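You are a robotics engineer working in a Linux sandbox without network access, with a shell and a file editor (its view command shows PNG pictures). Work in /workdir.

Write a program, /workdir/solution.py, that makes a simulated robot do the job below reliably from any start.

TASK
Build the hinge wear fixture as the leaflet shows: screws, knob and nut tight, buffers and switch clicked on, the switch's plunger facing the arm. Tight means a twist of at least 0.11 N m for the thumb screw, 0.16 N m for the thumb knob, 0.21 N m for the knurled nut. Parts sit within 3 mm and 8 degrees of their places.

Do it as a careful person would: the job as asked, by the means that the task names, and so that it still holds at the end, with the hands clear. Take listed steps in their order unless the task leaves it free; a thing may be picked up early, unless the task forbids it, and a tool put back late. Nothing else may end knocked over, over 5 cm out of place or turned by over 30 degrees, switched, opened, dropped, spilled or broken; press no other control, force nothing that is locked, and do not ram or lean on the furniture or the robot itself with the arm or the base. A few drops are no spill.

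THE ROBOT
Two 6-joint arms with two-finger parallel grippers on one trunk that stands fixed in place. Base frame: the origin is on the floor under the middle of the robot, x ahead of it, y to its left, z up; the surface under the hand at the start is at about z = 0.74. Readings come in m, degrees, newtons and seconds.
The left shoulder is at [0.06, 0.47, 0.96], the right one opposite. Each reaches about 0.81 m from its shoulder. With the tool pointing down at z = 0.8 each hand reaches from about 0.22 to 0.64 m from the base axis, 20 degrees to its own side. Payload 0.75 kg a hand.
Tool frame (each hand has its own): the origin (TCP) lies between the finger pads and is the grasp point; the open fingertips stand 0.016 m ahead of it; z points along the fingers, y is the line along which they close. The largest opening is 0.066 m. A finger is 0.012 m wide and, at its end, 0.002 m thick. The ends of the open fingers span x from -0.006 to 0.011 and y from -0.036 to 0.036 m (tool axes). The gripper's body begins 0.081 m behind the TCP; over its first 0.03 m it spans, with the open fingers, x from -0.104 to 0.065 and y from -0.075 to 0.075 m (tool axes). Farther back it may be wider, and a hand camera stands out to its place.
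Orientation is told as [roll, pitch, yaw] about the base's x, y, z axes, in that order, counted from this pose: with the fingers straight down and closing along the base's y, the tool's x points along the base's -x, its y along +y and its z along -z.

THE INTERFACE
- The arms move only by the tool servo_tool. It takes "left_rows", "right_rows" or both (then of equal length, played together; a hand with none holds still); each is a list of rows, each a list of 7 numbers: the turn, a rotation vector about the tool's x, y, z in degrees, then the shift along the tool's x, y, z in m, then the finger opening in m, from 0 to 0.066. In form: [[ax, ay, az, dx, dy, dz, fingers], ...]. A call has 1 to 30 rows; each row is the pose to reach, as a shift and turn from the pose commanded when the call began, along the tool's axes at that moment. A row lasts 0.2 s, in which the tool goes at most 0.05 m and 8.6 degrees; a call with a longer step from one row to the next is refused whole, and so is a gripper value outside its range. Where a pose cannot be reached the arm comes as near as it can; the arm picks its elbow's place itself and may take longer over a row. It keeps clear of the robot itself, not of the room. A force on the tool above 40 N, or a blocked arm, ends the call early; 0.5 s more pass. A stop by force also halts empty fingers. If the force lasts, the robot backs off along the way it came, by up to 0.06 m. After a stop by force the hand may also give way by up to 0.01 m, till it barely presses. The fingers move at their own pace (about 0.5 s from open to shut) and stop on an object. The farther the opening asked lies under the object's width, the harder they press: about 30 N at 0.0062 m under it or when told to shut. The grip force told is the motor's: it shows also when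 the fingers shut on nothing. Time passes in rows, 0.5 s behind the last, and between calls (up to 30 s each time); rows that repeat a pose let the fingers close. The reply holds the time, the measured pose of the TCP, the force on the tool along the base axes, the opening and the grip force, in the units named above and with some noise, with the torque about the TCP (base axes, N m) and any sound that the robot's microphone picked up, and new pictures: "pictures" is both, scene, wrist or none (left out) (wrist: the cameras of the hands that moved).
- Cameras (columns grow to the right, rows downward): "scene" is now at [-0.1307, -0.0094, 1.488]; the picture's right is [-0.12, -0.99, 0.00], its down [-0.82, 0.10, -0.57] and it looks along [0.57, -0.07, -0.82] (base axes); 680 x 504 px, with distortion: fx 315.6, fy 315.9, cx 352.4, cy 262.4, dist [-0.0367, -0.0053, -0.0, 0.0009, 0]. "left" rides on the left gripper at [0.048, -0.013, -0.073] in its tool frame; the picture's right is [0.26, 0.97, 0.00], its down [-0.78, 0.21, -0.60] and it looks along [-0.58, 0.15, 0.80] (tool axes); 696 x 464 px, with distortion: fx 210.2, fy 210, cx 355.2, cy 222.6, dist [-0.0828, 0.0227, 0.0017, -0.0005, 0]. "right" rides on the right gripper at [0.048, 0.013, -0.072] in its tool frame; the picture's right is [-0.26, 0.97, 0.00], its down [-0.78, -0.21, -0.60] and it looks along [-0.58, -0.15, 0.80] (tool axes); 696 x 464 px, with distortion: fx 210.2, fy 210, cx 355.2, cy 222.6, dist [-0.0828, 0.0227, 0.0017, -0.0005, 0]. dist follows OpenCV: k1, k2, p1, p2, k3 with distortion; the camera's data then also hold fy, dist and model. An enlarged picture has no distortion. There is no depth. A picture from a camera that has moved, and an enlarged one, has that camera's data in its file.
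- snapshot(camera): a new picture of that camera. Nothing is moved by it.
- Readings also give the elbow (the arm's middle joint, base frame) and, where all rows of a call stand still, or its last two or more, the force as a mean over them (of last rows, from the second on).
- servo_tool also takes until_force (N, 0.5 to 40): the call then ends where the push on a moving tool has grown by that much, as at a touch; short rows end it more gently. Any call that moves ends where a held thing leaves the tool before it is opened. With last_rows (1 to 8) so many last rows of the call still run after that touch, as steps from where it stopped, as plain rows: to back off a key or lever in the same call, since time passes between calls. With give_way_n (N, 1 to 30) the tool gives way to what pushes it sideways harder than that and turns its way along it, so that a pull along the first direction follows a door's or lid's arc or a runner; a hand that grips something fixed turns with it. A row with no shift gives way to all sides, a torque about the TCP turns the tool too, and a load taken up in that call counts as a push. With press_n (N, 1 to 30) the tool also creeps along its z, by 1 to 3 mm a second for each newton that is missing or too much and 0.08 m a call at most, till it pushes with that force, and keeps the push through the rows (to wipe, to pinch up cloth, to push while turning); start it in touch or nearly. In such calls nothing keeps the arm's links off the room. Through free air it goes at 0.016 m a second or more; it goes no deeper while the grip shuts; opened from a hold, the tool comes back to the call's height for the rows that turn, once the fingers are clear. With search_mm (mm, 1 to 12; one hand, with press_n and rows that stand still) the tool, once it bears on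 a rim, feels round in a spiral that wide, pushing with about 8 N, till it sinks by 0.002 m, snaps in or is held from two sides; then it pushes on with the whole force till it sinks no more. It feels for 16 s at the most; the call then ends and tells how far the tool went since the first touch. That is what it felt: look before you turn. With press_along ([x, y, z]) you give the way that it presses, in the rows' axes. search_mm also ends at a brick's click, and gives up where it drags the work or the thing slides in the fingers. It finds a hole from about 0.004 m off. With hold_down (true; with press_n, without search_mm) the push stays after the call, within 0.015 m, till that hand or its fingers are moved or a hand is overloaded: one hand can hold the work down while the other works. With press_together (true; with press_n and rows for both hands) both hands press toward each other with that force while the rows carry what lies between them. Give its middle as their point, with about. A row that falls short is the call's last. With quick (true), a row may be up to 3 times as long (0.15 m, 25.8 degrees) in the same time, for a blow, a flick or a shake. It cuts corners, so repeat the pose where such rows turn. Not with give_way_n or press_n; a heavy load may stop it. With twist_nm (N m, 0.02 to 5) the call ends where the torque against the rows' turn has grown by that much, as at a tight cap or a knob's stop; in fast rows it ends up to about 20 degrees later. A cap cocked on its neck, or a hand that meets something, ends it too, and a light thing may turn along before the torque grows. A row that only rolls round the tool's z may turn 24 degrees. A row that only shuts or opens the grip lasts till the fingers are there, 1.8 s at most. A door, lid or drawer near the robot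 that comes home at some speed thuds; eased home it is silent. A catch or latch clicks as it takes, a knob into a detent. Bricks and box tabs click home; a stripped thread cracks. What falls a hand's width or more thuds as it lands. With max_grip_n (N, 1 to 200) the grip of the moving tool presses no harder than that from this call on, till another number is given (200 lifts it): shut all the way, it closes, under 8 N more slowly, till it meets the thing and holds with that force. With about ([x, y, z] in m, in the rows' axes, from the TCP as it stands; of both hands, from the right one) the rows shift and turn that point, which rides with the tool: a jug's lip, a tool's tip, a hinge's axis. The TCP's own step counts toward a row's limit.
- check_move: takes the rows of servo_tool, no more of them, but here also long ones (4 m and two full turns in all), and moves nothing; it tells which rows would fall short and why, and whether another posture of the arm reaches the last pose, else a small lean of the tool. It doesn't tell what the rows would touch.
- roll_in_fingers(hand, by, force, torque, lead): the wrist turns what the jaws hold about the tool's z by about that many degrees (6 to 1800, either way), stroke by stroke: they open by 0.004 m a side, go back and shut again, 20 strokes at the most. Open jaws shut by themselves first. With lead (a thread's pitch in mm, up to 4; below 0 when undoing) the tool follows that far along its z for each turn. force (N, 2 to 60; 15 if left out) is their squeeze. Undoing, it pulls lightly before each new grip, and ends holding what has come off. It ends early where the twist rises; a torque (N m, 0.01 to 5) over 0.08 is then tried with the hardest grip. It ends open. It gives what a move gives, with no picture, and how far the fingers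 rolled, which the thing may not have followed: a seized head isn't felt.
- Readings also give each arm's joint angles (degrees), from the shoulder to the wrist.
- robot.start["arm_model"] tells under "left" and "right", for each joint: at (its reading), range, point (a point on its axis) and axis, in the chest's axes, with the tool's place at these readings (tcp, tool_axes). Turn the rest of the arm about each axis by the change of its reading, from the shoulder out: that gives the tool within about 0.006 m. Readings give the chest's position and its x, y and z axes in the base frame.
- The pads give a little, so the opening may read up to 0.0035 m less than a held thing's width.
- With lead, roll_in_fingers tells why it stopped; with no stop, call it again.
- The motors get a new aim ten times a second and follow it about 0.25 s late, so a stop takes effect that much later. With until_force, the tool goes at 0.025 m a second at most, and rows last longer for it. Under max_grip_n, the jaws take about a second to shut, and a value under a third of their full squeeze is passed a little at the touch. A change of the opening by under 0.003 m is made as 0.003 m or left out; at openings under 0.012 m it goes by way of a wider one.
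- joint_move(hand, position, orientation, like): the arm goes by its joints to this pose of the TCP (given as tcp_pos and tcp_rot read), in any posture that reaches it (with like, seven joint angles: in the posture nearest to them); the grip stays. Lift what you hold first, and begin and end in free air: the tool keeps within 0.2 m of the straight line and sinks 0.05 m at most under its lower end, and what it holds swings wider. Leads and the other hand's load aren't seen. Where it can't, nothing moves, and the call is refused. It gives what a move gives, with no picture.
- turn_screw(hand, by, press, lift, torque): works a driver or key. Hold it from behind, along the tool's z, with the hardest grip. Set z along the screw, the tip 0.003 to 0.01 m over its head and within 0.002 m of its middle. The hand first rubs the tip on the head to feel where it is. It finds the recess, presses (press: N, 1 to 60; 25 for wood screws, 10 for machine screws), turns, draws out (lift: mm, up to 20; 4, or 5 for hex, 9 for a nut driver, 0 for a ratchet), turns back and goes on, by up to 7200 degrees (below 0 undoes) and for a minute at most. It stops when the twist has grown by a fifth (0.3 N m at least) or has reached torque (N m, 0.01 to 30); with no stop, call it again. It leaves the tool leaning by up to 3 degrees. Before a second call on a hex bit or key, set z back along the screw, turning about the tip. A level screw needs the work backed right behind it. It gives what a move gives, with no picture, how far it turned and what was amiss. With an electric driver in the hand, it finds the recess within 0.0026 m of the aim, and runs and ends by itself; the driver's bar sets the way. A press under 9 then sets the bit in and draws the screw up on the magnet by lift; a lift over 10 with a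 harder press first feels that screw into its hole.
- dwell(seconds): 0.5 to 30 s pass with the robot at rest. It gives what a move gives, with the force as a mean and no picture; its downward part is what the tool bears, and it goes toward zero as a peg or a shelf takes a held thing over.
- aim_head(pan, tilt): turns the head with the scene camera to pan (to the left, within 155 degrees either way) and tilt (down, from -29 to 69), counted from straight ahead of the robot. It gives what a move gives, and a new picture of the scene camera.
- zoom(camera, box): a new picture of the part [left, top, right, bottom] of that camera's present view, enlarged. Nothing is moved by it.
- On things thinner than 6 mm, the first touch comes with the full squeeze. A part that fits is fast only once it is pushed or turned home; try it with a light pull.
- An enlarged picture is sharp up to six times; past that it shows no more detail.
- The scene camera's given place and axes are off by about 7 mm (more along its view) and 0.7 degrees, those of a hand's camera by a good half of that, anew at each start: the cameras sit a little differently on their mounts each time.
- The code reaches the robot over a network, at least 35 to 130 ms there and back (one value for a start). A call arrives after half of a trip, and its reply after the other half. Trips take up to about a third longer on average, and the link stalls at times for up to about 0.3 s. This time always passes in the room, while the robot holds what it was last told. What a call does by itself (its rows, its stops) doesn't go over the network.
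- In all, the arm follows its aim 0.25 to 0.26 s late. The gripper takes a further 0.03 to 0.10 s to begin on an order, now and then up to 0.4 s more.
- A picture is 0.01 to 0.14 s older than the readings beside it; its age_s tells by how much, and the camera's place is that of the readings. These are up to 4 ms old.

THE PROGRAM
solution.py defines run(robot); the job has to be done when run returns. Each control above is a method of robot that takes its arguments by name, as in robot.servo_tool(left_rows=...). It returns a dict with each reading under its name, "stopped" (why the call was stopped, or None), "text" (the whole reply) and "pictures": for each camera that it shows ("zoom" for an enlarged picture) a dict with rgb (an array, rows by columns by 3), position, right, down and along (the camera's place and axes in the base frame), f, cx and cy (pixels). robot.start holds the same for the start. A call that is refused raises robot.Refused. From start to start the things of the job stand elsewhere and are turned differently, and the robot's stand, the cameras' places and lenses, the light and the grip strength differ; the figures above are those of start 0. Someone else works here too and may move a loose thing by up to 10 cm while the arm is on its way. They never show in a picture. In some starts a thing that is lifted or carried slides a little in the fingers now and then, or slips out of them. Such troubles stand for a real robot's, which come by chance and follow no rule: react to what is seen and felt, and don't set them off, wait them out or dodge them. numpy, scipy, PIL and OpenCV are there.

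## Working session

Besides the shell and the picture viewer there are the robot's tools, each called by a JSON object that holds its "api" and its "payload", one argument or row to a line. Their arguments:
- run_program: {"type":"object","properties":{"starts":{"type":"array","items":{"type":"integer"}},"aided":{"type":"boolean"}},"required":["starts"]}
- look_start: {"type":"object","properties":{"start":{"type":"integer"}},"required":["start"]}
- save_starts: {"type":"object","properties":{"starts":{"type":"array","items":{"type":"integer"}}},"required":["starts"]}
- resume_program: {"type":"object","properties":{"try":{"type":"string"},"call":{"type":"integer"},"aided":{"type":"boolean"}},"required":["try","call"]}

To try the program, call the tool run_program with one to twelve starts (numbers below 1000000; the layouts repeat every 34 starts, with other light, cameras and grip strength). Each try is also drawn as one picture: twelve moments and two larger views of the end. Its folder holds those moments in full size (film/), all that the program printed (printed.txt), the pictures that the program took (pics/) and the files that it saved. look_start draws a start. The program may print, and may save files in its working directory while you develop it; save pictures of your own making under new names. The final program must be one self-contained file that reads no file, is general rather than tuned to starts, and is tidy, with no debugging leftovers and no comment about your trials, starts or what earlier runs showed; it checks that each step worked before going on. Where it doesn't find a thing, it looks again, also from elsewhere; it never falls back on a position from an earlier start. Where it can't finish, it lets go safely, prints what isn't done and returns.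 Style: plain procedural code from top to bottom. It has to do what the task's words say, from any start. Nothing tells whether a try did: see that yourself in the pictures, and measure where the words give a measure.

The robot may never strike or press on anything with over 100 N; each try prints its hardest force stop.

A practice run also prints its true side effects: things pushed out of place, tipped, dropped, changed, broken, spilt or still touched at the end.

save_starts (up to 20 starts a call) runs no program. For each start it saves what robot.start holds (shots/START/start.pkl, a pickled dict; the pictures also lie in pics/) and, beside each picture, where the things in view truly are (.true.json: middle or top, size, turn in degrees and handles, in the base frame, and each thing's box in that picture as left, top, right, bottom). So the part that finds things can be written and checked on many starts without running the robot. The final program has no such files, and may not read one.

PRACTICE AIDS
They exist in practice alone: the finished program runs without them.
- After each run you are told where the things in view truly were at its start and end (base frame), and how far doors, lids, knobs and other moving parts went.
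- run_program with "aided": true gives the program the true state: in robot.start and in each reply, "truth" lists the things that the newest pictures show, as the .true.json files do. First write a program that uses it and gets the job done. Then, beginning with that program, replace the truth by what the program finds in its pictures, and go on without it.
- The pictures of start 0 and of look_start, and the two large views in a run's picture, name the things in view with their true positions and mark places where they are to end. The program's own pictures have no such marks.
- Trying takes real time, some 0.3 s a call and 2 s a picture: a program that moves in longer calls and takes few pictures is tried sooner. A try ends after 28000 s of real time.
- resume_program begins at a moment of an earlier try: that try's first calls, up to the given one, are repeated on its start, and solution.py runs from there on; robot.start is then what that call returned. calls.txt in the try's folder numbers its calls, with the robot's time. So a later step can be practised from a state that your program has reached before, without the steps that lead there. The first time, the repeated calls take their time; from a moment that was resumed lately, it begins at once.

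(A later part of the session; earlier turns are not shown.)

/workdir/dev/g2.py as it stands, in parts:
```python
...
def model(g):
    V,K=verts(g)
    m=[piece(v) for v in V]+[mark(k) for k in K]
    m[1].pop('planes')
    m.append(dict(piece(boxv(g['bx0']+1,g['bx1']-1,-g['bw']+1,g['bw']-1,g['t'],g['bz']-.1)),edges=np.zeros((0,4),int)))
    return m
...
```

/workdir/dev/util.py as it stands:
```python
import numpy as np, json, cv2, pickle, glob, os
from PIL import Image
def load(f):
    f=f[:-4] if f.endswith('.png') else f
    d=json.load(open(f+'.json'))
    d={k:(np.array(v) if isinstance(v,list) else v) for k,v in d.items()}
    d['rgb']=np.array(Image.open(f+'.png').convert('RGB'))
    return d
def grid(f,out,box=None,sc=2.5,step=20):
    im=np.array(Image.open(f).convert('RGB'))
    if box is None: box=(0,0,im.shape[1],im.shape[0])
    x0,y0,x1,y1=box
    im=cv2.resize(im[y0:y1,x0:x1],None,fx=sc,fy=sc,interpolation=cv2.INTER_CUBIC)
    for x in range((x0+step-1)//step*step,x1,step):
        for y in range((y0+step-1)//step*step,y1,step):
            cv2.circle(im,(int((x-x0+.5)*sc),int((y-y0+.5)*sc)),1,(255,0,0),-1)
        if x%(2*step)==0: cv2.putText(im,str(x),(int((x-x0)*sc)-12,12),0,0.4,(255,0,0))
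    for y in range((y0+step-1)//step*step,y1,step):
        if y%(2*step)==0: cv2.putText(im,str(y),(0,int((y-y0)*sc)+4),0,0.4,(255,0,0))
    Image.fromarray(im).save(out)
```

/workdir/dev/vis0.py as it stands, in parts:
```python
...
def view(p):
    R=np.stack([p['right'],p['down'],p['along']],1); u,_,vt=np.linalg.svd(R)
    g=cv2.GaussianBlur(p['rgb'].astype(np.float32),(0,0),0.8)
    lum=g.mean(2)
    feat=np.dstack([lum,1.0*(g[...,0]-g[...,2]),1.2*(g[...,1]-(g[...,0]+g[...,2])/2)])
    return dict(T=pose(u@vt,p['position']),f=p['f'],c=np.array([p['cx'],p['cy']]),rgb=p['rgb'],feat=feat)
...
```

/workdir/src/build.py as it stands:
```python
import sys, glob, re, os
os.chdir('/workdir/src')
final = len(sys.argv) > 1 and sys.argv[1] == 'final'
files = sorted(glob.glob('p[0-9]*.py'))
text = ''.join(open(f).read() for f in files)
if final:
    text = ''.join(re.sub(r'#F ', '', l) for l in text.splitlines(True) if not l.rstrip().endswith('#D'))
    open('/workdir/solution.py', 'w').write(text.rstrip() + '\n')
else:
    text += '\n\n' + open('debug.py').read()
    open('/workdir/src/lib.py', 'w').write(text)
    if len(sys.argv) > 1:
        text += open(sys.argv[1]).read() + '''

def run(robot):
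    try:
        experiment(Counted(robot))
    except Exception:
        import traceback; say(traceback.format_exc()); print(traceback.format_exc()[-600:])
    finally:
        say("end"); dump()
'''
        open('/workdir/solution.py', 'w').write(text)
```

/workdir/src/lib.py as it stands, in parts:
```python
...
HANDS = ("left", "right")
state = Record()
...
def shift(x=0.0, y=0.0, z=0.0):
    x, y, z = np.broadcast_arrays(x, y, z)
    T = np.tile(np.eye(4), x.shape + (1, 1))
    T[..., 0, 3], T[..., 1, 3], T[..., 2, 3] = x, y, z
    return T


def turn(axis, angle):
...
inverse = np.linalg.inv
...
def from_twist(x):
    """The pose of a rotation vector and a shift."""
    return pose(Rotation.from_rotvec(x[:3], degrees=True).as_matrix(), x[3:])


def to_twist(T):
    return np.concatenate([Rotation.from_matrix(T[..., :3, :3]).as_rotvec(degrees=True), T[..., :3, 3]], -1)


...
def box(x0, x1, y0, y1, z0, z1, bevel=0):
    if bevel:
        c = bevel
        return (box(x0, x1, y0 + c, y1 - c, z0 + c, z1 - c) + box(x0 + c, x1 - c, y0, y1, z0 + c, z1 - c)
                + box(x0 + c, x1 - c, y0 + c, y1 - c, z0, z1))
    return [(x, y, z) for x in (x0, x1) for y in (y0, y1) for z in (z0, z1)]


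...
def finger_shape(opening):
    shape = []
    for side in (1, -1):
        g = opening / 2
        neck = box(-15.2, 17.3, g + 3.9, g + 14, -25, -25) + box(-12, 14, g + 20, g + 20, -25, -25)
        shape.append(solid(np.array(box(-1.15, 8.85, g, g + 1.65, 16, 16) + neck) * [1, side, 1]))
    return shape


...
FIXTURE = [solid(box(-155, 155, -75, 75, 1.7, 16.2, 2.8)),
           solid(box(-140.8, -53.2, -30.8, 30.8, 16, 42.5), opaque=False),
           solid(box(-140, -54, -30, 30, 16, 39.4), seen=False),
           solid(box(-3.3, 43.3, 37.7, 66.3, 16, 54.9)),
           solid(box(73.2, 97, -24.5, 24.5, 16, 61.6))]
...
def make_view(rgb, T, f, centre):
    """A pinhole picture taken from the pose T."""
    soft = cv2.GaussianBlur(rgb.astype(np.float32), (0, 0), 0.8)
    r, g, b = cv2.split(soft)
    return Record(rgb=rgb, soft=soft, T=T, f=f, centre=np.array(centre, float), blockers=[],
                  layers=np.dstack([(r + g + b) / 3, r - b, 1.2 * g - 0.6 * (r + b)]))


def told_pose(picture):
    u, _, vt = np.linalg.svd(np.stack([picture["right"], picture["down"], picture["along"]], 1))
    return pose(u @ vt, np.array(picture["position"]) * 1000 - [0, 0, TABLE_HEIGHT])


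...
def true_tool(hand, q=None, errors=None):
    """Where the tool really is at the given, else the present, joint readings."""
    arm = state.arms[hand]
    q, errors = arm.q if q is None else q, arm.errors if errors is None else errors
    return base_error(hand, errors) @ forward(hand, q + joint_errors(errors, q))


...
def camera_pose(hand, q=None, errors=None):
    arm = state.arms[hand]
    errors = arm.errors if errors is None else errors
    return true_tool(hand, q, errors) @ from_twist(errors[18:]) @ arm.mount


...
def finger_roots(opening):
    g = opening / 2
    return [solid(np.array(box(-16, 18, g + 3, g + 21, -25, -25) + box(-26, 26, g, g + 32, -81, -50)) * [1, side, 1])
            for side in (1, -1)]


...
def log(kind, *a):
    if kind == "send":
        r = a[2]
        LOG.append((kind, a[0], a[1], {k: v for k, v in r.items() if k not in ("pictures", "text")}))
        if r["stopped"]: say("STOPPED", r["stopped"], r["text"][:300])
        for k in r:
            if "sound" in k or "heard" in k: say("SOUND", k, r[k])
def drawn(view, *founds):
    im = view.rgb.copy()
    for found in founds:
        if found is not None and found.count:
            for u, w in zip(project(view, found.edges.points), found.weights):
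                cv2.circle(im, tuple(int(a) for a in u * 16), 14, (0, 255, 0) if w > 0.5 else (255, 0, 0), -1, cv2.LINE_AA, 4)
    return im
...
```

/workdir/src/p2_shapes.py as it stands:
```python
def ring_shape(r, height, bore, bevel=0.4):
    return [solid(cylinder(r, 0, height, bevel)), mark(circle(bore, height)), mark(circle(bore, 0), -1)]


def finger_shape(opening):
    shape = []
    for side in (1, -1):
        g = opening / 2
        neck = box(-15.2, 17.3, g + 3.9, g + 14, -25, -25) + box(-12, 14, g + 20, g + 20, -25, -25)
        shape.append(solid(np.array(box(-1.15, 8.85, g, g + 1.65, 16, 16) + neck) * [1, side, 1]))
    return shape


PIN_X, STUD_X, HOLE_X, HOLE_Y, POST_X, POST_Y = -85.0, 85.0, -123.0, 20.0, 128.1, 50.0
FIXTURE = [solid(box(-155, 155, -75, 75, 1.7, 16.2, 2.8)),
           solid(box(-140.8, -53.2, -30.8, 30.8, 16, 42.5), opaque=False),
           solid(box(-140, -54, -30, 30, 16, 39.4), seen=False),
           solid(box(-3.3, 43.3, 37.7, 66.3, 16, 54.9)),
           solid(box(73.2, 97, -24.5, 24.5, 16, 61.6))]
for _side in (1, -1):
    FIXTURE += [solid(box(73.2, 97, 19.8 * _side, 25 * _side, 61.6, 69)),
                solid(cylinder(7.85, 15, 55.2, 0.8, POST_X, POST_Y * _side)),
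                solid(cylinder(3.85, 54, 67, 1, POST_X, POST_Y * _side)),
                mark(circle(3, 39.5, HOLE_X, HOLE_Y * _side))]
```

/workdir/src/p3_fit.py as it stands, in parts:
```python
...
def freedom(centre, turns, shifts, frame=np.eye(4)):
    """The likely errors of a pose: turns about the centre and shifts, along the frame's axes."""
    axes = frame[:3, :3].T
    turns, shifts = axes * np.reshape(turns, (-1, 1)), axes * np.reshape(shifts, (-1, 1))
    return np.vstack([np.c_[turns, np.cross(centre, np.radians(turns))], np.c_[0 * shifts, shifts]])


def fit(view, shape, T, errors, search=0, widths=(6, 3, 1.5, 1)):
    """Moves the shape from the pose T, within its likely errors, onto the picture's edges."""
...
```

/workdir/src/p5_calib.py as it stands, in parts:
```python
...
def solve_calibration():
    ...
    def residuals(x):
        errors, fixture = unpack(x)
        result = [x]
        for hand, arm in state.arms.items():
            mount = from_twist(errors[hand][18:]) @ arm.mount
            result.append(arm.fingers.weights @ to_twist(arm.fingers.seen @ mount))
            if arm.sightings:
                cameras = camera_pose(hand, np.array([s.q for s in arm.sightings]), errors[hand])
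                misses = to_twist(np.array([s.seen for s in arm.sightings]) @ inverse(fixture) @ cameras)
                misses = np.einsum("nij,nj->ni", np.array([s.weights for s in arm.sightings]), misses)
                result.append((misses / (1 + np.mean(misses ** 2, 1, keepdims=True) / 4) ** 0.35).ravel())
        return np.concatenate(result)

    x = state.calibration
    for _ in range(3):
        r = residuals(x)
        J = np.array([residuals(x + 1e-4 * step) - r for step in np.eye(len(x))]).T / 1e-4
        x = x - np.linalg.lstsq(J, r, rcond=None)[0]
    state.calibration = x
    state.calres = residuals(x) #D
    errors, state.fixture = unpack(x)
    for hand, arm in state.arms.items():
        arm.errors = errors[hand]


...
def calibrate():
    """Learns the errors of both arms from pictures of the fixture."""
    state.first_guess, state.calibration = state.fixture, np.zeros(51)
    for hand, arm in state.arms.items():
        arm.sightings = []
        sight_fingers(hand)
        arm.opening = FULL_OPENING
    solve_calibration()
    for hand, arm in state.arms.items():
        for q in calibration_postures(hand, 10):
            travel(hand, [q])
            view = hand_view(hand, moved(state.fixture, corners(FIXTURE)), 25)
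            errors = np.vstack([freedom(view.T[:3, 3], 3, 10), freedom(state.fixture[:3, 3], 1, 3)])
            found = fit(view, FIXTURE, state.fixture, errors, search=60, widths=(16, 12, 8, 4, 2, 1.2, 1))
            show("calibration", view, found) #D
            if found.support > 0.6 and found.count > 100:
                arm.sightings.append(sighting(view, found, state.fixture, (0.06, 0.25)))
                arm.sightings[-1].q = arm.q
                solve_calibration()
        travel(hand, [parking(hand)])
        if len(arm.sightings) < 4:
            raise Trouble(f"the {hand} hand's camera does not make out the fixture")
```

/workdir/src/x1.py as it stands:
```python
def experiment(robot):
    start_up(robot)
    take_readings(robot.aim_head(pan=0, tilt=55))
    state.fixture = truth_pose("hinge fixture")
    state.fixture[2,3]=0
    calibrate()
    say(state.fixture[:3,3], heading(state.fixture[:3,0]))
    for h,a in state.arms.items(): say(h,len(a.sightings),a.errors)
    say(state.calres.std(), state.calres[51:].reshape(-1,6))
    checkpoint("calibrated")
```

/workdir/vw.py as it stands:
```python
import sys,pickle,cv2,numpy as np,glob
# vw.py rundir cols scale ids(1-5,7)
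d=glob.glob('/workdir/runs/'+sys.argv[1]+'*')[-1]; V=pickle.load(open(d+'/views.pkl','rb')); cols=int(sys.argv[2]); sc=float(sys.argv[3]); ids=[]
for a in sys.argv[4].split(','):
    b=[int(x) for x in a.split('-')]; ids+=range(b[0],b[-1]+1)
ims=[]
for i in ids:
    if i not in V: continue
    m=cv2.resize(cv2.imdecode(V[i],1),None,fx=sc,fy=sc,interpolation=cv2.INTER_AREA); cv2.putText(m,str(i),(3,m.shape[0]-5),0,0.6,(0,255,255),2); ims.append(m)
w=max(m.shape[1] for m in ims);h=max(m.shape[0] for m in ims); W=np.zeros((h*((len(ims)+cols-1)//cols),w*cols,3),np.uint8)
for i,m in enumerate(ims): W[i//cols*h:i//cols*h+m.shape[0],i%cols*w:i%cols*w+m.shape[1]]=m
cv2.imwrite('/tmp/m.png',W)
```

{"api": "run_program", "payload": {
  "starts": [0],
  "aided": true
}}

```text
start 0: the program ran to its end; ended at 66 s after 31 calls; force stops 0; side effects: none; picture: runs/010_start0/film.png
truly, at the start (base frame, m): hinge fixture middle [0.505, 0.0, 0.775], turned -90.0 degrees; pin bracket middle [0.723, 0.274, 0.782], turned 116.0 degrees; thrust washer middle [0.37, 0.395, 0.758], turned -90.0 degrees; thrust bearing middle [0.426, 0.203, 0.755], turned -131.0 degrees; door arm middle [0.347, 0.059, 0.772], turned -68.0 degrees; flanged bush middle [0.31, 0.323, 0.749], turned -44.0 degrees; spacer sleeve middle [0.36, 0.469, 0.75], turned 175.0 degrees; top washer middle [0.37, 0.335, 0.758], turned -90.0 degrees; black load disc middle [0.499, -0.228, 0.746], turned -46.0 degrees; silver load disc middle [0.471, -0.461, 0.746], turned -124.0 degrees; gold load disc middle [0.32, -0.371, 0.746], turned 136.0 degrees; thumb screw middle [0.498, 0.379, 0.749], turned 20.0 degrees; thumb screw middle [0.301, 0.249, 0.749], turned -125.0 degrees; thumb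 knob middle [0.316, 0.196, 0.748], turned 75.0 degrees; knurled nut middle [0.319, -0.123, 0.748], turned -90.0 degrees; count switch middle [0.444, -0.362, 0.753], turned 4.0 degrees
truly, at the end (base frame, m): hinge fixture middle [0.505, 0.0, 0.775], turned -90.0 degrees; pin bracket middle [0.723, 0.274, 0.782], turned 116.0 degrees; thrust washer middle [0.37, 0.395, 0.758], turned -90.0 degrees; thrust bearing middle [0.426, 0.203, 0.755], turned -131.0 degrees; door arm middle [0.347, 0.059, 0.772], turned -68.0 degrees; flanged bush middle [0.31, 0.323, 0.749], turned -44.0 degrees; spacer sleeve middle [0.36, 0.469, 0.75], turned 175.0 degrees; top washer middle [0.37, 0.335, 0.758], turned -90.0 degrees; black load disc middle [0.499, -0.228, 0.746], turned -46.0 degrees; silver load disc middle [0.471, -0.461, 0.746], turned -124.0 degrees; gold load disc middle [0.32, -0.371, 0.746], turned 136.0 degrees; thumb screw middle [0.498, 0.379, 0.749], turned 20.0 degrees; thumb screw middle [0.301, 0.249, 0.749], turned -125.0 degrees; thumb knob middle [0.316, 0.196, 0.748], turned 75.0 degrees; knurled nut middle [0.319, -0.123, 0.748], turned -90.0 degrees; count switch middle [0.444, -0.362, 0.753], turned 4.0 degrees
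Traceback (most recent call last):
  File "solution.py", line 707, in run
    experiment(Counted(robot))
    ~~~~~~~~~~^^^^^^^^^^^^^^^^
  File "solution.py", line 698, in experiment
    calibrate()
    ~~~~~~~~~^^
  File "solution.py", line 628, in calibrate
    raise Trouble(f"the {hand} hand's camera does not make out the fixture")
<run_path>.Trouble: the left hand's camera does not make out the fixture
```

```bash
cd /workdir/runs; for d in 010*; do ls $d | head -18; cat $d/say.txt; done; python ../vw.py 010 6 0.45 1-22
```

```text
calls.txt
film
film.png
log.pkl
pics
printed.txt
say.txt
solution.py
views.pkl
[7|6s] view 1 7 fingers 0.54/490
[9|8s] view 2 9 fingers 0.59/487
[11|11s] view 3 11 calibration 0.44/499
[13|14s] view 4 13 calibration 0.95/500
[15|16s] view 5 15 calibration 0.95/545
[17|20s] view 6 17 calibration 0.21/520
[19|22s] view 7 19 calibration 0.16/591
[21|24s] view 8 21 calibration 0.21/590
[23|26s] view 9 23 calibration 0.15/521
[25|28s] view 10 25 calibration 0.15/468
[27|31s] view 11 27 calibration 0.12/745
[29|32s] view 12 29 calibration 0.17/603
[31|36s] Traceback (most recent call last):
  File "solution.py", line 707, in run
    experiment(Counted(robot))
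    ~~~~~~~~~~^^^^^^^^^^^^^^^^
  File "solution.py", line 698, in experiment
    calibrate()
    ~~~~~~~~~^^
  File "solution.py", line 628, in calibrate
    raise Trouble(f"the {hand} hand's camera does not make out the fixture")
<run_path>.Trouble: the left hand's camera does not make out the fixture

[31|36s] end
```

View /tmp/m.png

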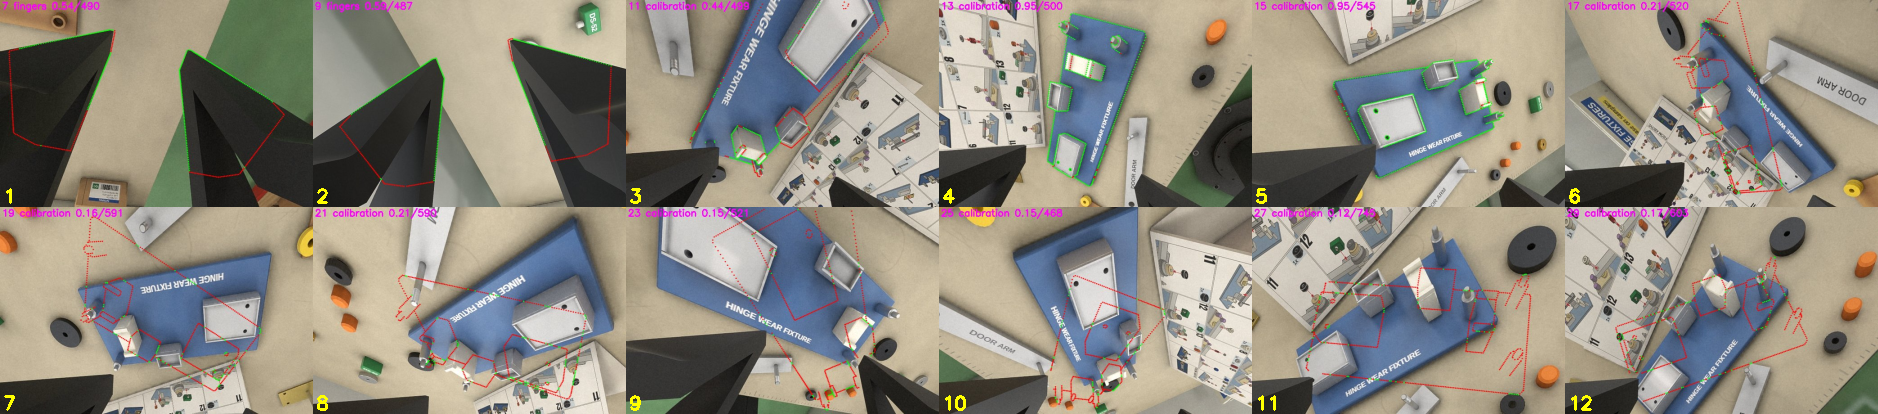

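```bash
cd /workdir/src; cat > replay.py <<'EOF'
import pickle, glob, json, os, sys
import numpy as np
from PIL import Image
def loadpic(f):
    f=f[:-4]; d=json.load(open(f+'.json')); d={k:(np.array(v) if isinstance(v,list) else v) for k,v in d.items()}
    d['rgb']=np.array(Image.open(f+'.png').convert('RGB')); return d
def rundir(p): return sorted(glob.glob('/workdir/runs/'+p+'*'))[-1]
def views(p):
    """logged views of a run, rebuilt"""
    import lib
    d=rundir(p); L=pickle.load(open(d+'/log.pkl','rb')); out=[]
    fs=sorted(glob.glob(d+'/pics/*zoom.png'),key=lambda f:int(os.path.basename(f).split('_')[0]))
    for l in L:
        if l[0]=='view':
            c=[f for f in fs if int(os.path.basename(f).split('_')[0])<=l[2]]
            out.append(lib.Record(name=l[1],call=l[2],file=c[-1],T=l[3],f=l[4],centre=l[5],found=l[6],arms=l[7]))
    return out
def getview(v):
    import lib
    return lib.make_view(loadpic(v.file)['rgb'],v.T,v.f,v.centre)
EOF
python - <<'EOF'
from replay import *
from lib import *
V=views('010')
F=shift(505,0,0)@turn('z',-90)
for v in V[:6]:
    p=loadpic(v.file); print(v.file[-12:],v.name,to_twist(inverse(told_pose(p))@v.T), to_twist(inverse(F)@v.found[0]))
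EOF
```

```text
Traceback (most recent call last):
  File "<stdin>", line 3, in <module>
  File "/workdir/src/replay.py", line 16, in views
    out.append(lib.Record(name=l[1],call=l[2],file=c[-1],T=l[3],f=l[4],centre=l[5],found=l[6],arms=l[7]))
                                                   ~^^^^
IndexError: list index out of range
```

```bash
cd /workdir/src; ls ../runs/010_start0/pics | grep png | tr '\n' ' '; head -20 ../runs/010_start0/calls.txt | cut -c1-150
```

```text
000_left.png 000_right.png 000_scene.png 006_scene.png 008_zoom.png 010_zoom.png 013_zoom.png 016_zoom.png 018_zoom.png 021_zoom.png 023_zoom.png 026_zoom.png 028_zoom.png 031_zoom.png 034_zoom.png 036_zoom.png 1 0.8 s joint_move
2 3.9 s servo_tool
3 4.7 s joint_move
4 8.4 s servo_tool
5 9.6 s aim_head
6 11.1 s servo_tool
7 11.2 s zoom
8 12.8 s servo_tool
9 12.9 s zoom
10 17.4 s servo_tool
11 17.6 s zoom
12 23.8 s servo_tool
13 23.9 s zoom
14 28.4 s servo_tool
15 28.5 s zoom
16 34.1 s servo_tool
17 34.2 s zoom
18 37.8 s servo_tool
19 37.9 s zoom
20 40.7 s servo_tool
```

```bash
cd /workdir/src; python - <<'EOF'
s=open('replay.py').read()
s=s.replace("c=[f for f in fs if int(os.path.basename(f).split('_')[0])<=l[2]]","c=fs[:len(fs)-sum(z>l[2] for z in Z)]")
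s=s.replace("    for l in L:\n","    Z=[int(x.split()[0]) for x in open(d+'/calls.txt') if x.split()[3:4]==['zoom']]\n    for l in L:\n")
open('replay.py','w').write(s)
EOF
python - <<'EOF'
from replay import *
from lib import *
V=views('010')
F=shift(505,0,0)@turn('z',-90)
for v in V[:6]:
    p=loadpic(v.file); print(v.file[-12:],v.name,to_twist(inverse(told_pose(p))@v.T), to_twist(inverse(F)@v.found[0]))
EOF
```

```text
008_zoom.png fingers [ 0.03 -0.01  0.02  0.19  0.3  -0.23] [-125.43  127.28    3.87 -499.75 -205.87  308.79]
010_zoom.png fingers [0.12 0.02 0.04 0.22 0.11 0.33] [-126.43  124.76    2.64  499.97 -200.98  309.81]
013_zoom.png calibration [ 2.98  0.33 -0.44  1.24  4.72 -0.29] [ -3.61   2.57   0.   -20.34  -4.6   -4.64]
016_zoom.png calibration [ 2.8   0.39 -0.28  1.24  5.63  0.83] [-1.01 -2.29  1.49  0.51 -2.69 -3.17]
018_zoom.png calibration [ 0.48 -9.38 10.84 13.32 10.78  4.1 ] [  6.83   3.18  -8.85 -10.54  -3.26  -2.94]
021_zoom.png calibration [  5.14  15.37 -19.99 -13.76   4.84   2.26] [  2.47  -0.88  -5.57  30.07  18.41 -14.41]
```

```bash
cd /workdir/src; python - <<'EOF'
s=open('p5_calib.py').read()
s=s.replace("""                result.append((misses / (1 + np.mean(misses ** 2, 1, keepdims=True) / 4) ** 0.35).ravel())
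""","""                result.append(misses.ravel())
""")
s=s.replace("""    x = state.calibration
    for _ in range(3):
        r = residuals(x)
        J = np.array([residuals(x + 1e-4 * step) - r for step in np.eye(len(x))]).T / 1e-4
        x = x - np.linalg.lstsq(J, r, rcond=None)[0]
""","""    x = state.calibration
    for repeat in range(3):
        r = residuals(x)
        J = np.array([residuals(x + 1e-4 * step) - r for step in np.eye(len(x))]).T / 1e-4
        sizes = np.mean(r[len(x):].reshape(-1, 6) ** 2, 1) if repeat else np.zeros((len(r) - len(x)) // 6)
        trust = np.r_[np.ones(len(x)), np.repeat(1 + sizes / 4, 6) ** -0.5]
        x = x - np.linalg.lstsq(J * trust[:, None], r * trust, rcond=None)[0]
""")
s=s.replace("""            errors = np.vstack([freedom(view.T[:3, 3], 3, 10), freedom(state.fixture[:3, 3], 1, 3)])
            found = fit(view, FIXTURE, state.fixture, errors, search=60, widths=(16, 12, 8, 4, 2, 1.2, 1))
""","""            errors = np.vstack([freedom(view.T[:3, 3], 3, 10), freedom(state.fixture[:3, 3], 1, 3)])
            found = Record(support=0)
            for roll in (0, 4, -4, 8, -8):
                if found.support < 0.8:
                    start = view.T @ turn("z", roll) @ inverse(view.T) @ state.fixture
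                    found = best_fit([found, fit(view, FIXTURE, start, errors, 70, (16, 12, 8, 6, 4, 2, 1.2, 1))])
""")
s=s.replace("found.support > 0.6 and found.count > 100","found.support > 0.7 and found.count > 100")
open('p5_calib.py','w').write(s)
s=open('p3_fit.py').read()
s=s.rstrip()+'''


def best_fit(fits):
    return max(fits, key=lambda found: found.support)


'''
open('p3_fit.py','w').write(s)
EOF
python build.py x1.py
```

```text
(no output)
```

{"api": "run_program", "payload": {
  "starts": [0],
  "aided": true
}}

```text
start 0: the program ran to its end; ended at 114 s after 52 calls; force stops 0; side effects: none; picture: runs/011_start0/film.png
truly, at the start (base frame, m): hinge fixture middle [0.505, 0.0, 0.775], turned -90.0 degrees; pin bracket middle [0.723, 0.274, 0.782], turned 116.0 degrees; thrust washer middle [0.37, 0.395, 0.758], turned -90.0 degrees; thrust bearing middle [0.426, 0.203, 0.755], turned -131.0 degrees; door arm middle [0.347, 0.059, 0.772], turned -68.0 degrees; flanged bush middle [0.31, 0.323, 0.749], turned -44.0 degrees; spacer sleeve middle [0.36, 0.469, 0.75], turned 175.0 degrees; top washer middle [0.37, 0.335, 0.758], turned -90.0 degrees; black load disc middle [0.499, -0.228, 0.746], turned -46.0 degrees; silver load disc middle [0.471, -0.461, 0.746], turned -124.0 degrees; gold load disc middle [0.32, -0.371, 0.746], turned 136.0 degrees; thumb screw middle [0.498, 0.379, 0.749], turned 20.0 degrees; thumb screw middle [0.301, 0.249, 0.749], turned -125.0 degrees; thumb knob middle [0.316, 0.196, 0.748], turned 75.0 degrees; knurled nut middle [0.319, -0.123, 0.748], turned -90.0 degrees; count switch middle [0.444, -0.362, 0.753], turned 4.0 degrees
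truly, at the end (base frame, m): hinge fixture middle [0.505, 0.0, 0.775], turned -90.0 degrees; pin bracket middle [0.723, 0.274, 0.782], turned 116.0 degrees; thrust washer middle [0.37, 0.395, 0.758], turned -90.0 degrees; thrust bearing middle [0.426, 0.203, 0.755], turned -131.0 degrees; door arm middle [0.347, 0.059, 0.772], turned -68.0 degrees; flanged bush middle [0.31, 0.323, 0.749], turned -44.0 degrees; spacer sleeve middle [0.36, 0.469, 0.75], turned 175.0 degrees; top washer middle [0.37, 0.335, 0.758], turned -90.0 degrees; black load disc middle [0.499, -0.228, 0.746], turned -46.0 degrees; silver load disc middle [0.471, -0.461, 0.746], turned -124.0 degrees; gold load disc middle [0.32, -0.371, 0.746], turned 136.0 degrees; thumb screw middle [0.498, 0.379, 0.749], turned 20.0 degrees; thumb screw middle [0.301, 0.249, 0.749], turned -125.0 degrees; thumb knob middle [0.316, 0.196, 0.748], turned 75.0 degrees; knurled nut middle [0.319, -0.123, 0.748], turned -90.0 degrees; count switch middle [0.444, -0.362, 0.753], turned 4.0 degrees
```

```bash
cd /workdir/runs; for d in 011*; do cat $d/say.txt; done; python ../vw.py 011 6 0.45 3-22
```

```text
[7|6s] view 1 7 fingers 0.54/492
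[9|7s] view 2 9 fingers 0.59/487
[11|11s] view 3 11 calibration 0.46/500
[13|14s] view 4 13 calibration 0.94/496
[15|17s] view 5 15 calibration 0.97/626
[17|20s] view 6 17 calibration 0.96/514
[19|23s] view 7 19 calibration 0.95/692
[21|25s] view 8 21 calibration 0.95/604
[23|27s] view 9 23 calibration 0.97/599
[25|29s] view 10 25 calibration 0.96/533
[27|33s] view 11 27 calibration 0.96/499
[29|34s] view 12 29 calibration 0.95/443
[33|41s] view 13 33 calibration 0.93/549
[35|45s] view 14 35 calibration 0.97/539
[37|46s] view 15 37 calibration 0.97/553
[39|49s] view 16 39 calibration 0.95/663
[41|51s] view 17 41 calibration 0.95/573
[43|54s] view 18 43 calibration 0.96/663
[45|56s] view 19 45 calibration 0.95/658
[47|58s] view 20 47 calibration 0.96/520
[49|61s] view 21 49 calibration 0.94/645
[51|64s] view 22 51 calibration 0.95/514
[52|66s] [509.26   2.17   0.  ] -89.83933238388825
[52|66s] left 9 [ 0.12 -0.17 -0.13 -3.12 -0.5  -0.91 -0.    0.22 -0.13  1.07 -1.65  2.16  0.   -0.   -0.01 -0.07 -0.03  0.   -0.2   0.61 -0.46 -0.37  2.45  1.37]
[52|66s] right 10 [ 0.12  0.42 -0.05  2.86  0.36 -1.38 -0.   -0.28 -0.05  0.75 -0.77  4.13  0.   -0.   -0.01 -0.   -0.11 -0.   -0.1   0.36  0.54  2.69 -1.25  2.8 ]
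[52|66s] 1.9973752818568673 [[-17.29  -3.01   3.73  -0.33  -4.34   2.44]
 [  0.21   0.55   0.73  -0.17  -0.01   0.01]
 [ -0.11   0.38   0.08  -0.35   0.11   0.27]
 [  0.3    0.14   0.12  -0.69  -0.46   0.14]
 [  0.88   0.95  -0.17  -0.41  -0.28   0.27]
 [  0.08   0.87  -0.21   0.78   0.19  -0.77]
 [  0.01  -0.19   0.13   0.61   0.32  -0.08]
 [ -0.14  -0.12   0.4    0.07  -0.24   0.08]
 [  0.42  -0.65  -0.24  -0.42   0.93   0.37]
 [  0.21  -0.2   -0.3   -0.12  -0.36  -0.42]
 [-16.09   5.29  -2.35  -0.94  -4.26   3.12]
 [ -0.21   0.09  -0.2    0.22   0.03  -0.35]
 [  0.67   0.14   0.87  -0.09   0.29  -0.22]
 [  1.19   0.48  -0.15   0.     0.67  -0.32]
 [ -0.94   0.69   0.08  -0.15  -0.16  -0.9 ]
 [  0.67  -0.38  -0.29   0.15   1.17   0.  ]
 [  0.3   -0.42  -0.43   0.07  -1.08   0.77]
 [ -0.36   1.25   0.18  -0.67  -0.41   2.03]
 [  0.33  -0.45   0.02  -0.15   0.45  -0.5 ]
 [ -0.49  -0.26  -0.38   0.17   0.23  -0.5 ]
 [ -0.02  -0.25   0.08  -0.09  -0.76  -0.15]]
[52|66s] checkpoint calibrated 52
[52|66s] end
```

View /tmp/m.png

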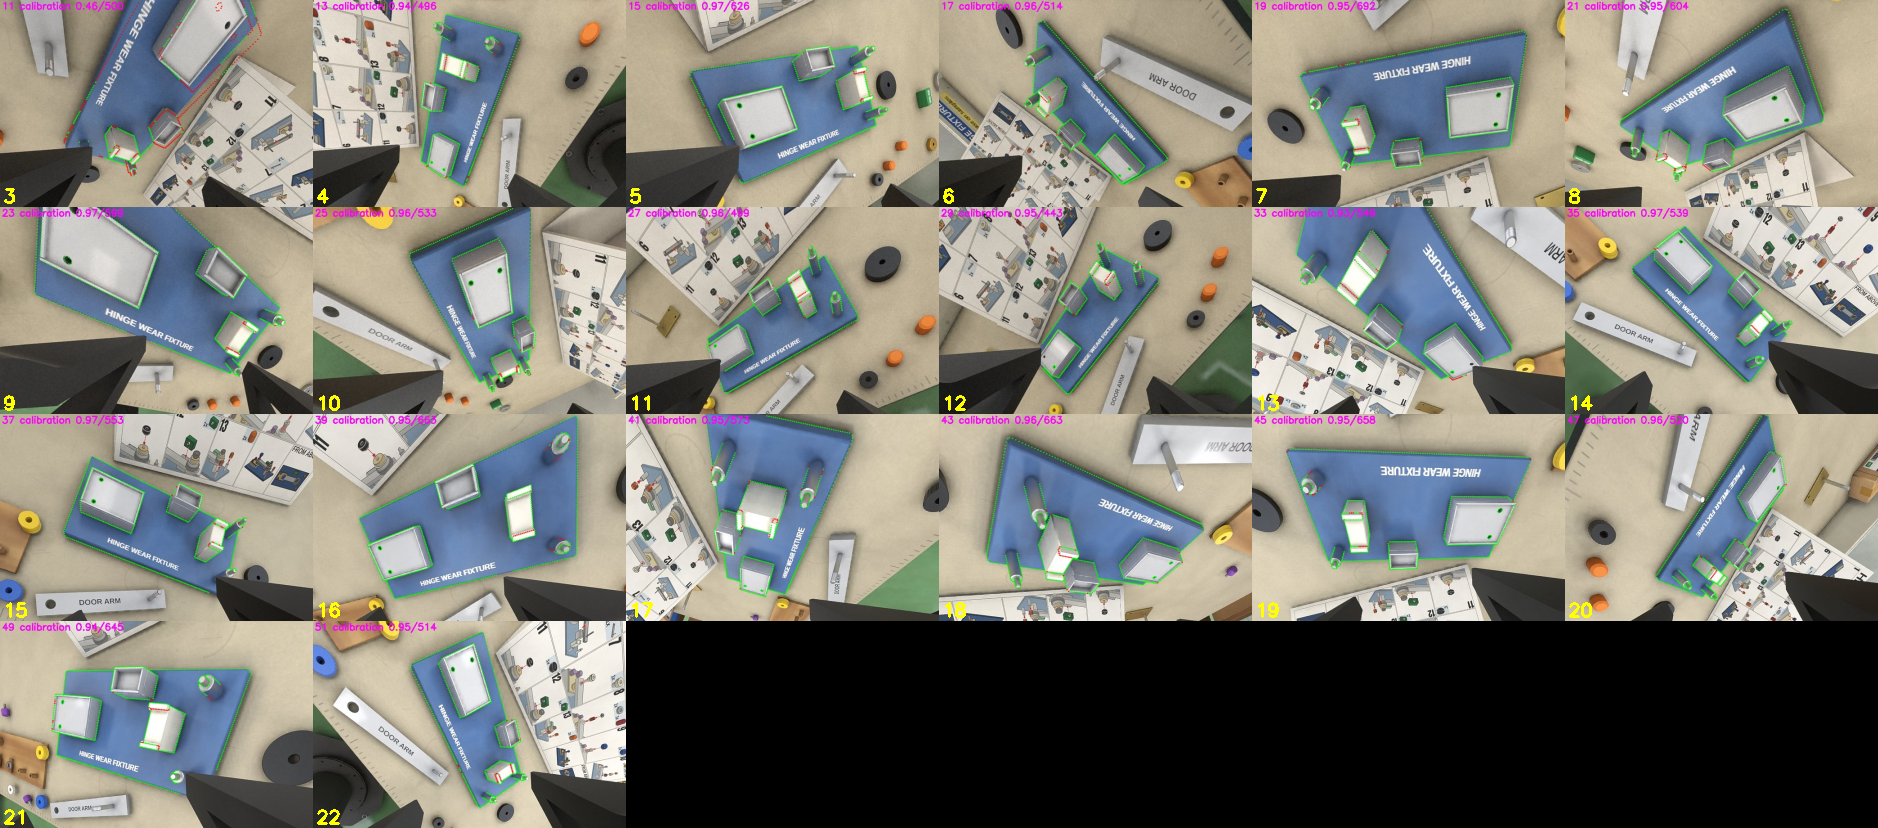

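```bash
cd /workdir/src; sed -n 1,16p ../dev/g4.py; python - <<'EOF'
from replay import *
from lib import *
V=views('011')
ck=pickle.load(open(rundir('011')+'/ck_52.pkl','rb')); vars(state).update(ck)
ims=[]
for v,h in zip(V[:2],HANDS):
    view=getview(v); q,gap=v.arms[h]; view.T=camera_pose(h,q); T=true_tool(h,q); sh=finger_shape(gap)
    f0=fit(view,sh,T,freedom(T[:3,3],1e-3,1e-3),widths=(1,))
    f=fit(view,sh,T,freedom(T[:3,3],0.5,3,T),search=40,widths=(8,4,2,1,1))
    print(gap,to_twist(inverse(T)@f.T),f.support,state.arms[h].mount[:3,3])
    ims.append(np.hstack([drawn(view,f0),drawn(view,f)]))
Image.fromarray(np.vstack(ims)).save('/tmp/m.png')
EOF
```

```text
from util import *
from kin import *
from ba import refine
np.set_printoptions(precision=2,suppress=True,linewidth=200)
L=pickle.load(open('../runs/006_start0/log.pkl','rb'))
Z=[(L[i-1][2],l[1]['camera'],l[1].get('what')) for i,l in enumerate(L) if l[0]=='zoom']
fs=sorted(glob.glob('../runs/006_start0/pics/*zoom.png'))
PF=dict(xa=-4,xb=4,y0=0,th=2,xc=-14,xd=20,w1=16,w2=16,y1=0,zt=16)
def fingers(g,gap):
    g=type('G',(),g); m=[]
    for s in (1,-1):
        v=np.array([(g.xa,g.y0,g.zt),(g.xb,g.y0,g.zt),(g.xa,g.th,g.zt),(g.xb,g.th,g.zt),(g.xc,g.y1,-25),(g.xd,g.y1,-25),(g.xc,g.w1,-25),(g.xd,g.w2,-25)],float)
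        v[:,1]=(v[:,1]+gap/2)*s; m.append(piece(v))
    return m
if __name__=='__main__':
    from scipy.optimize import least_squares
30.0 [-0.87 -2.55 -0.12 -0.71 -0.23  0.97] 0.5467479674796748 [ 47.95 -13.34 -71.82]
30.0 [ 0.29 -2.71 -0.46 -0.66 -0.42  1.61] 0.5913757700205339 [ 47.79  12.95 -72.23]
```

View /tmp/m.png

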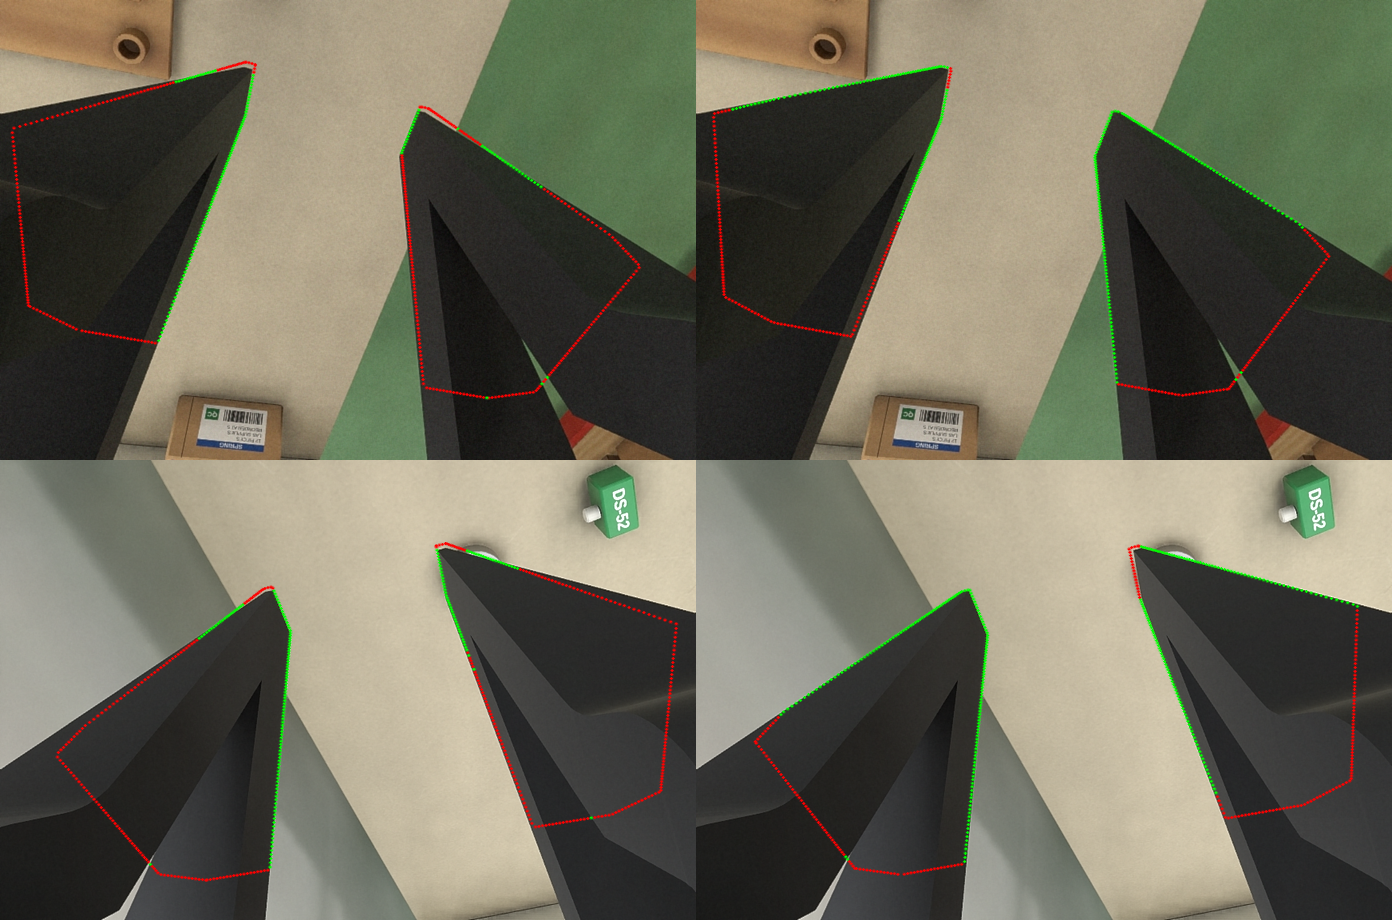

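```bash
cd /workdir/src; python - <<'EOF'
s=open('p2_shapes.py').read()
s=s.replace("neck = box(-15.2, 17.3, g + 3.9, g + 14, -25, -25) + box(-12, 14, g + 20, g + 20, -25, -25)","neck = [(-15.2, g + 3.9, -25), (17.3, g + 3.9, -25), (-15.2, g + 14, -25), (17.3, g + 20, -25)]")
open('p2_shapes.py','w').write(s)
EOF
cat >> replay.py <<'EOF'
def refine(items,model,P,keys,rounds=(3,2,1.5,1.2,1,1),prior=2.0):
    """items: list of [view,T,errors]"""
    import lib
    P=dict(P)
    for s in rounds:
        m=model(P); D=[]
        for k in keys:
            m2=model(dict(P,**{k:P[k]+0.01})); D.append([(b.points-a.points)/0.01 for a,b in zip(m,m2)])
        H=np.eye(len(keys))/prior**2; g=np.zeros(len(keys)); rs=[]; F=[]
        for it in items:
            f=lib.fit(it[0],m,it[1],it[2],0,(s*1.5,s)); F.append(f)
            if not f.count: continue
            k,ia,ib=f.raw[:,6:9].astype(int).T; fr=f.raw[:,9:10]; gg=f.edges.slopes@f.T[:3,:3]
            A=np.zeros((len(k),len(keys)))
            for j in range(len(keys)):
                for kk in np.unique(k):
                    q=k==kk; d=D[j][kk]; A[q,j]=((d[ia[q]]*(1-fr[q])+d[ib[q]]*fr[q])*gg[q]).sum(1)
            W=f.weights/(4*s*s); J=f.J
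            Hp=(J*W[:,None]).T@J+np.eye(J.shape[1]); C=(A*W[:,None]).T@J
            H+=(A*W[:,None]).T@A-C@np.linalg.solve(Hp,C.T); g+=(A*W[:,None]).T@f.r; rs.append(f.r[f.weights>0.5])
        d=np.linalg.solve(H,g)
        for k,x in zip(keys,d): P[k]=round(float(P[k]+x),2)
    sd=np.sqrt(np.diag(np.linalg.inv(H)))
    print('rms',np.concatenate(rs).std().round(3),' '.join(f'{k}={P[k]}({s:.2f})' for k,s in zip(keys,sd)))
    return P,F
EOF
python build.py; python - <<'EOF'
from replay import *
from lib import *
V=views('011')
ck=pickle.load(open(rundir('011')+'/ck_52.pkl','rb')); vars(state).update(ck)
for v,h in zip(V[:2],HANDS):
    view=getview(v); q,gap=v.arms[h]; view.T=camera_pose(h,q); T=true_tool(h,q); sh=finger_shape(gap)
    f=fit(view,sh,T,freedom(T[:3,3],0.5,3,T),search=40,widths=(8,4,2,1,1))
    print(gap,to_twist(inverse(T)@f.T),f.support)
F=state.fixture
rng=np.random.default_rng(0)
import time
for name,sr,W in (('a',70,(16,12,8,6,4,2,1.2,1)),('b',0,(24,16,12,8,6,4,2,1.2,1)),('c',0,(32,24,24,16,16,12,12,8,8,6,4,2,1)),('d',70,(20,16,16,12,12,12,8,8,8,6,6,4,4,2,1))):
  res=[];t=time.time()
  for i,v in enumerate(V[2:]):
    h=HANDS[i//10]; view=getview(v); q,gap=v.arms[h]; C=camera_pose(h,q); rng=np.random.default_rng(i)
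    E=from_twist(rng.normal(size=6)*[2,2,3,5,5,5]); view.T=C@E
    view.blockers=[(finger_shape(gap)+finger_roots(gap),view.T@inverse(C)@true_tool(h,q),1.5)]
    errors = np.vstack([freedom(view.T[:3, 3], 3, 10), freedom(F[:3, 3], 1, 3)])
    res.append(fit(view,FIXTURE,F,errors,sr,W).support)
  print(name,np.array(res),time.time()-t)
EOF
```

```text
30.0 [ 0.05  0.45 -0.31 -0.99 -0.2  -0.23] 0.6646706586826348
30.0 [-0.09  0.41  0.34 -0.69 -0.13 -0.48] 0.6693386773547094
a [0.96 0.94 0.97 0.96 0.95 0.95 0.97 0.96 0.96 0.96 0.93 0.97 0.97 0.95 0.94 0.96 0.95 0.96 0.24 0.95] 2.003220796585083
b [0.96 0.94 0.97 0.96 0.95 0.95 0.97 0.96 0.96 0.96 0.93 0.97 0.97 0.95 0.23 0.96 0.95 0.96 0.94 0.94] 1.824852466583252
c [0.96 0.94 0.97 0.96 0.95 0.95 0.97 0.96 0.96 0.95 0.95 0.97 0.97 0.95 0.94 0.96 0.95 0.96 0.95 0.95] 3.173475742340088
d [0.96 0.94 0.97 0.96 0.95 0.95 0.97 0.96 0.96 0.96 0.95 0.97 0.97 0.95 0.94 0.96 0.95 0.96 0.24 0.94] 3.3701772689819336
```

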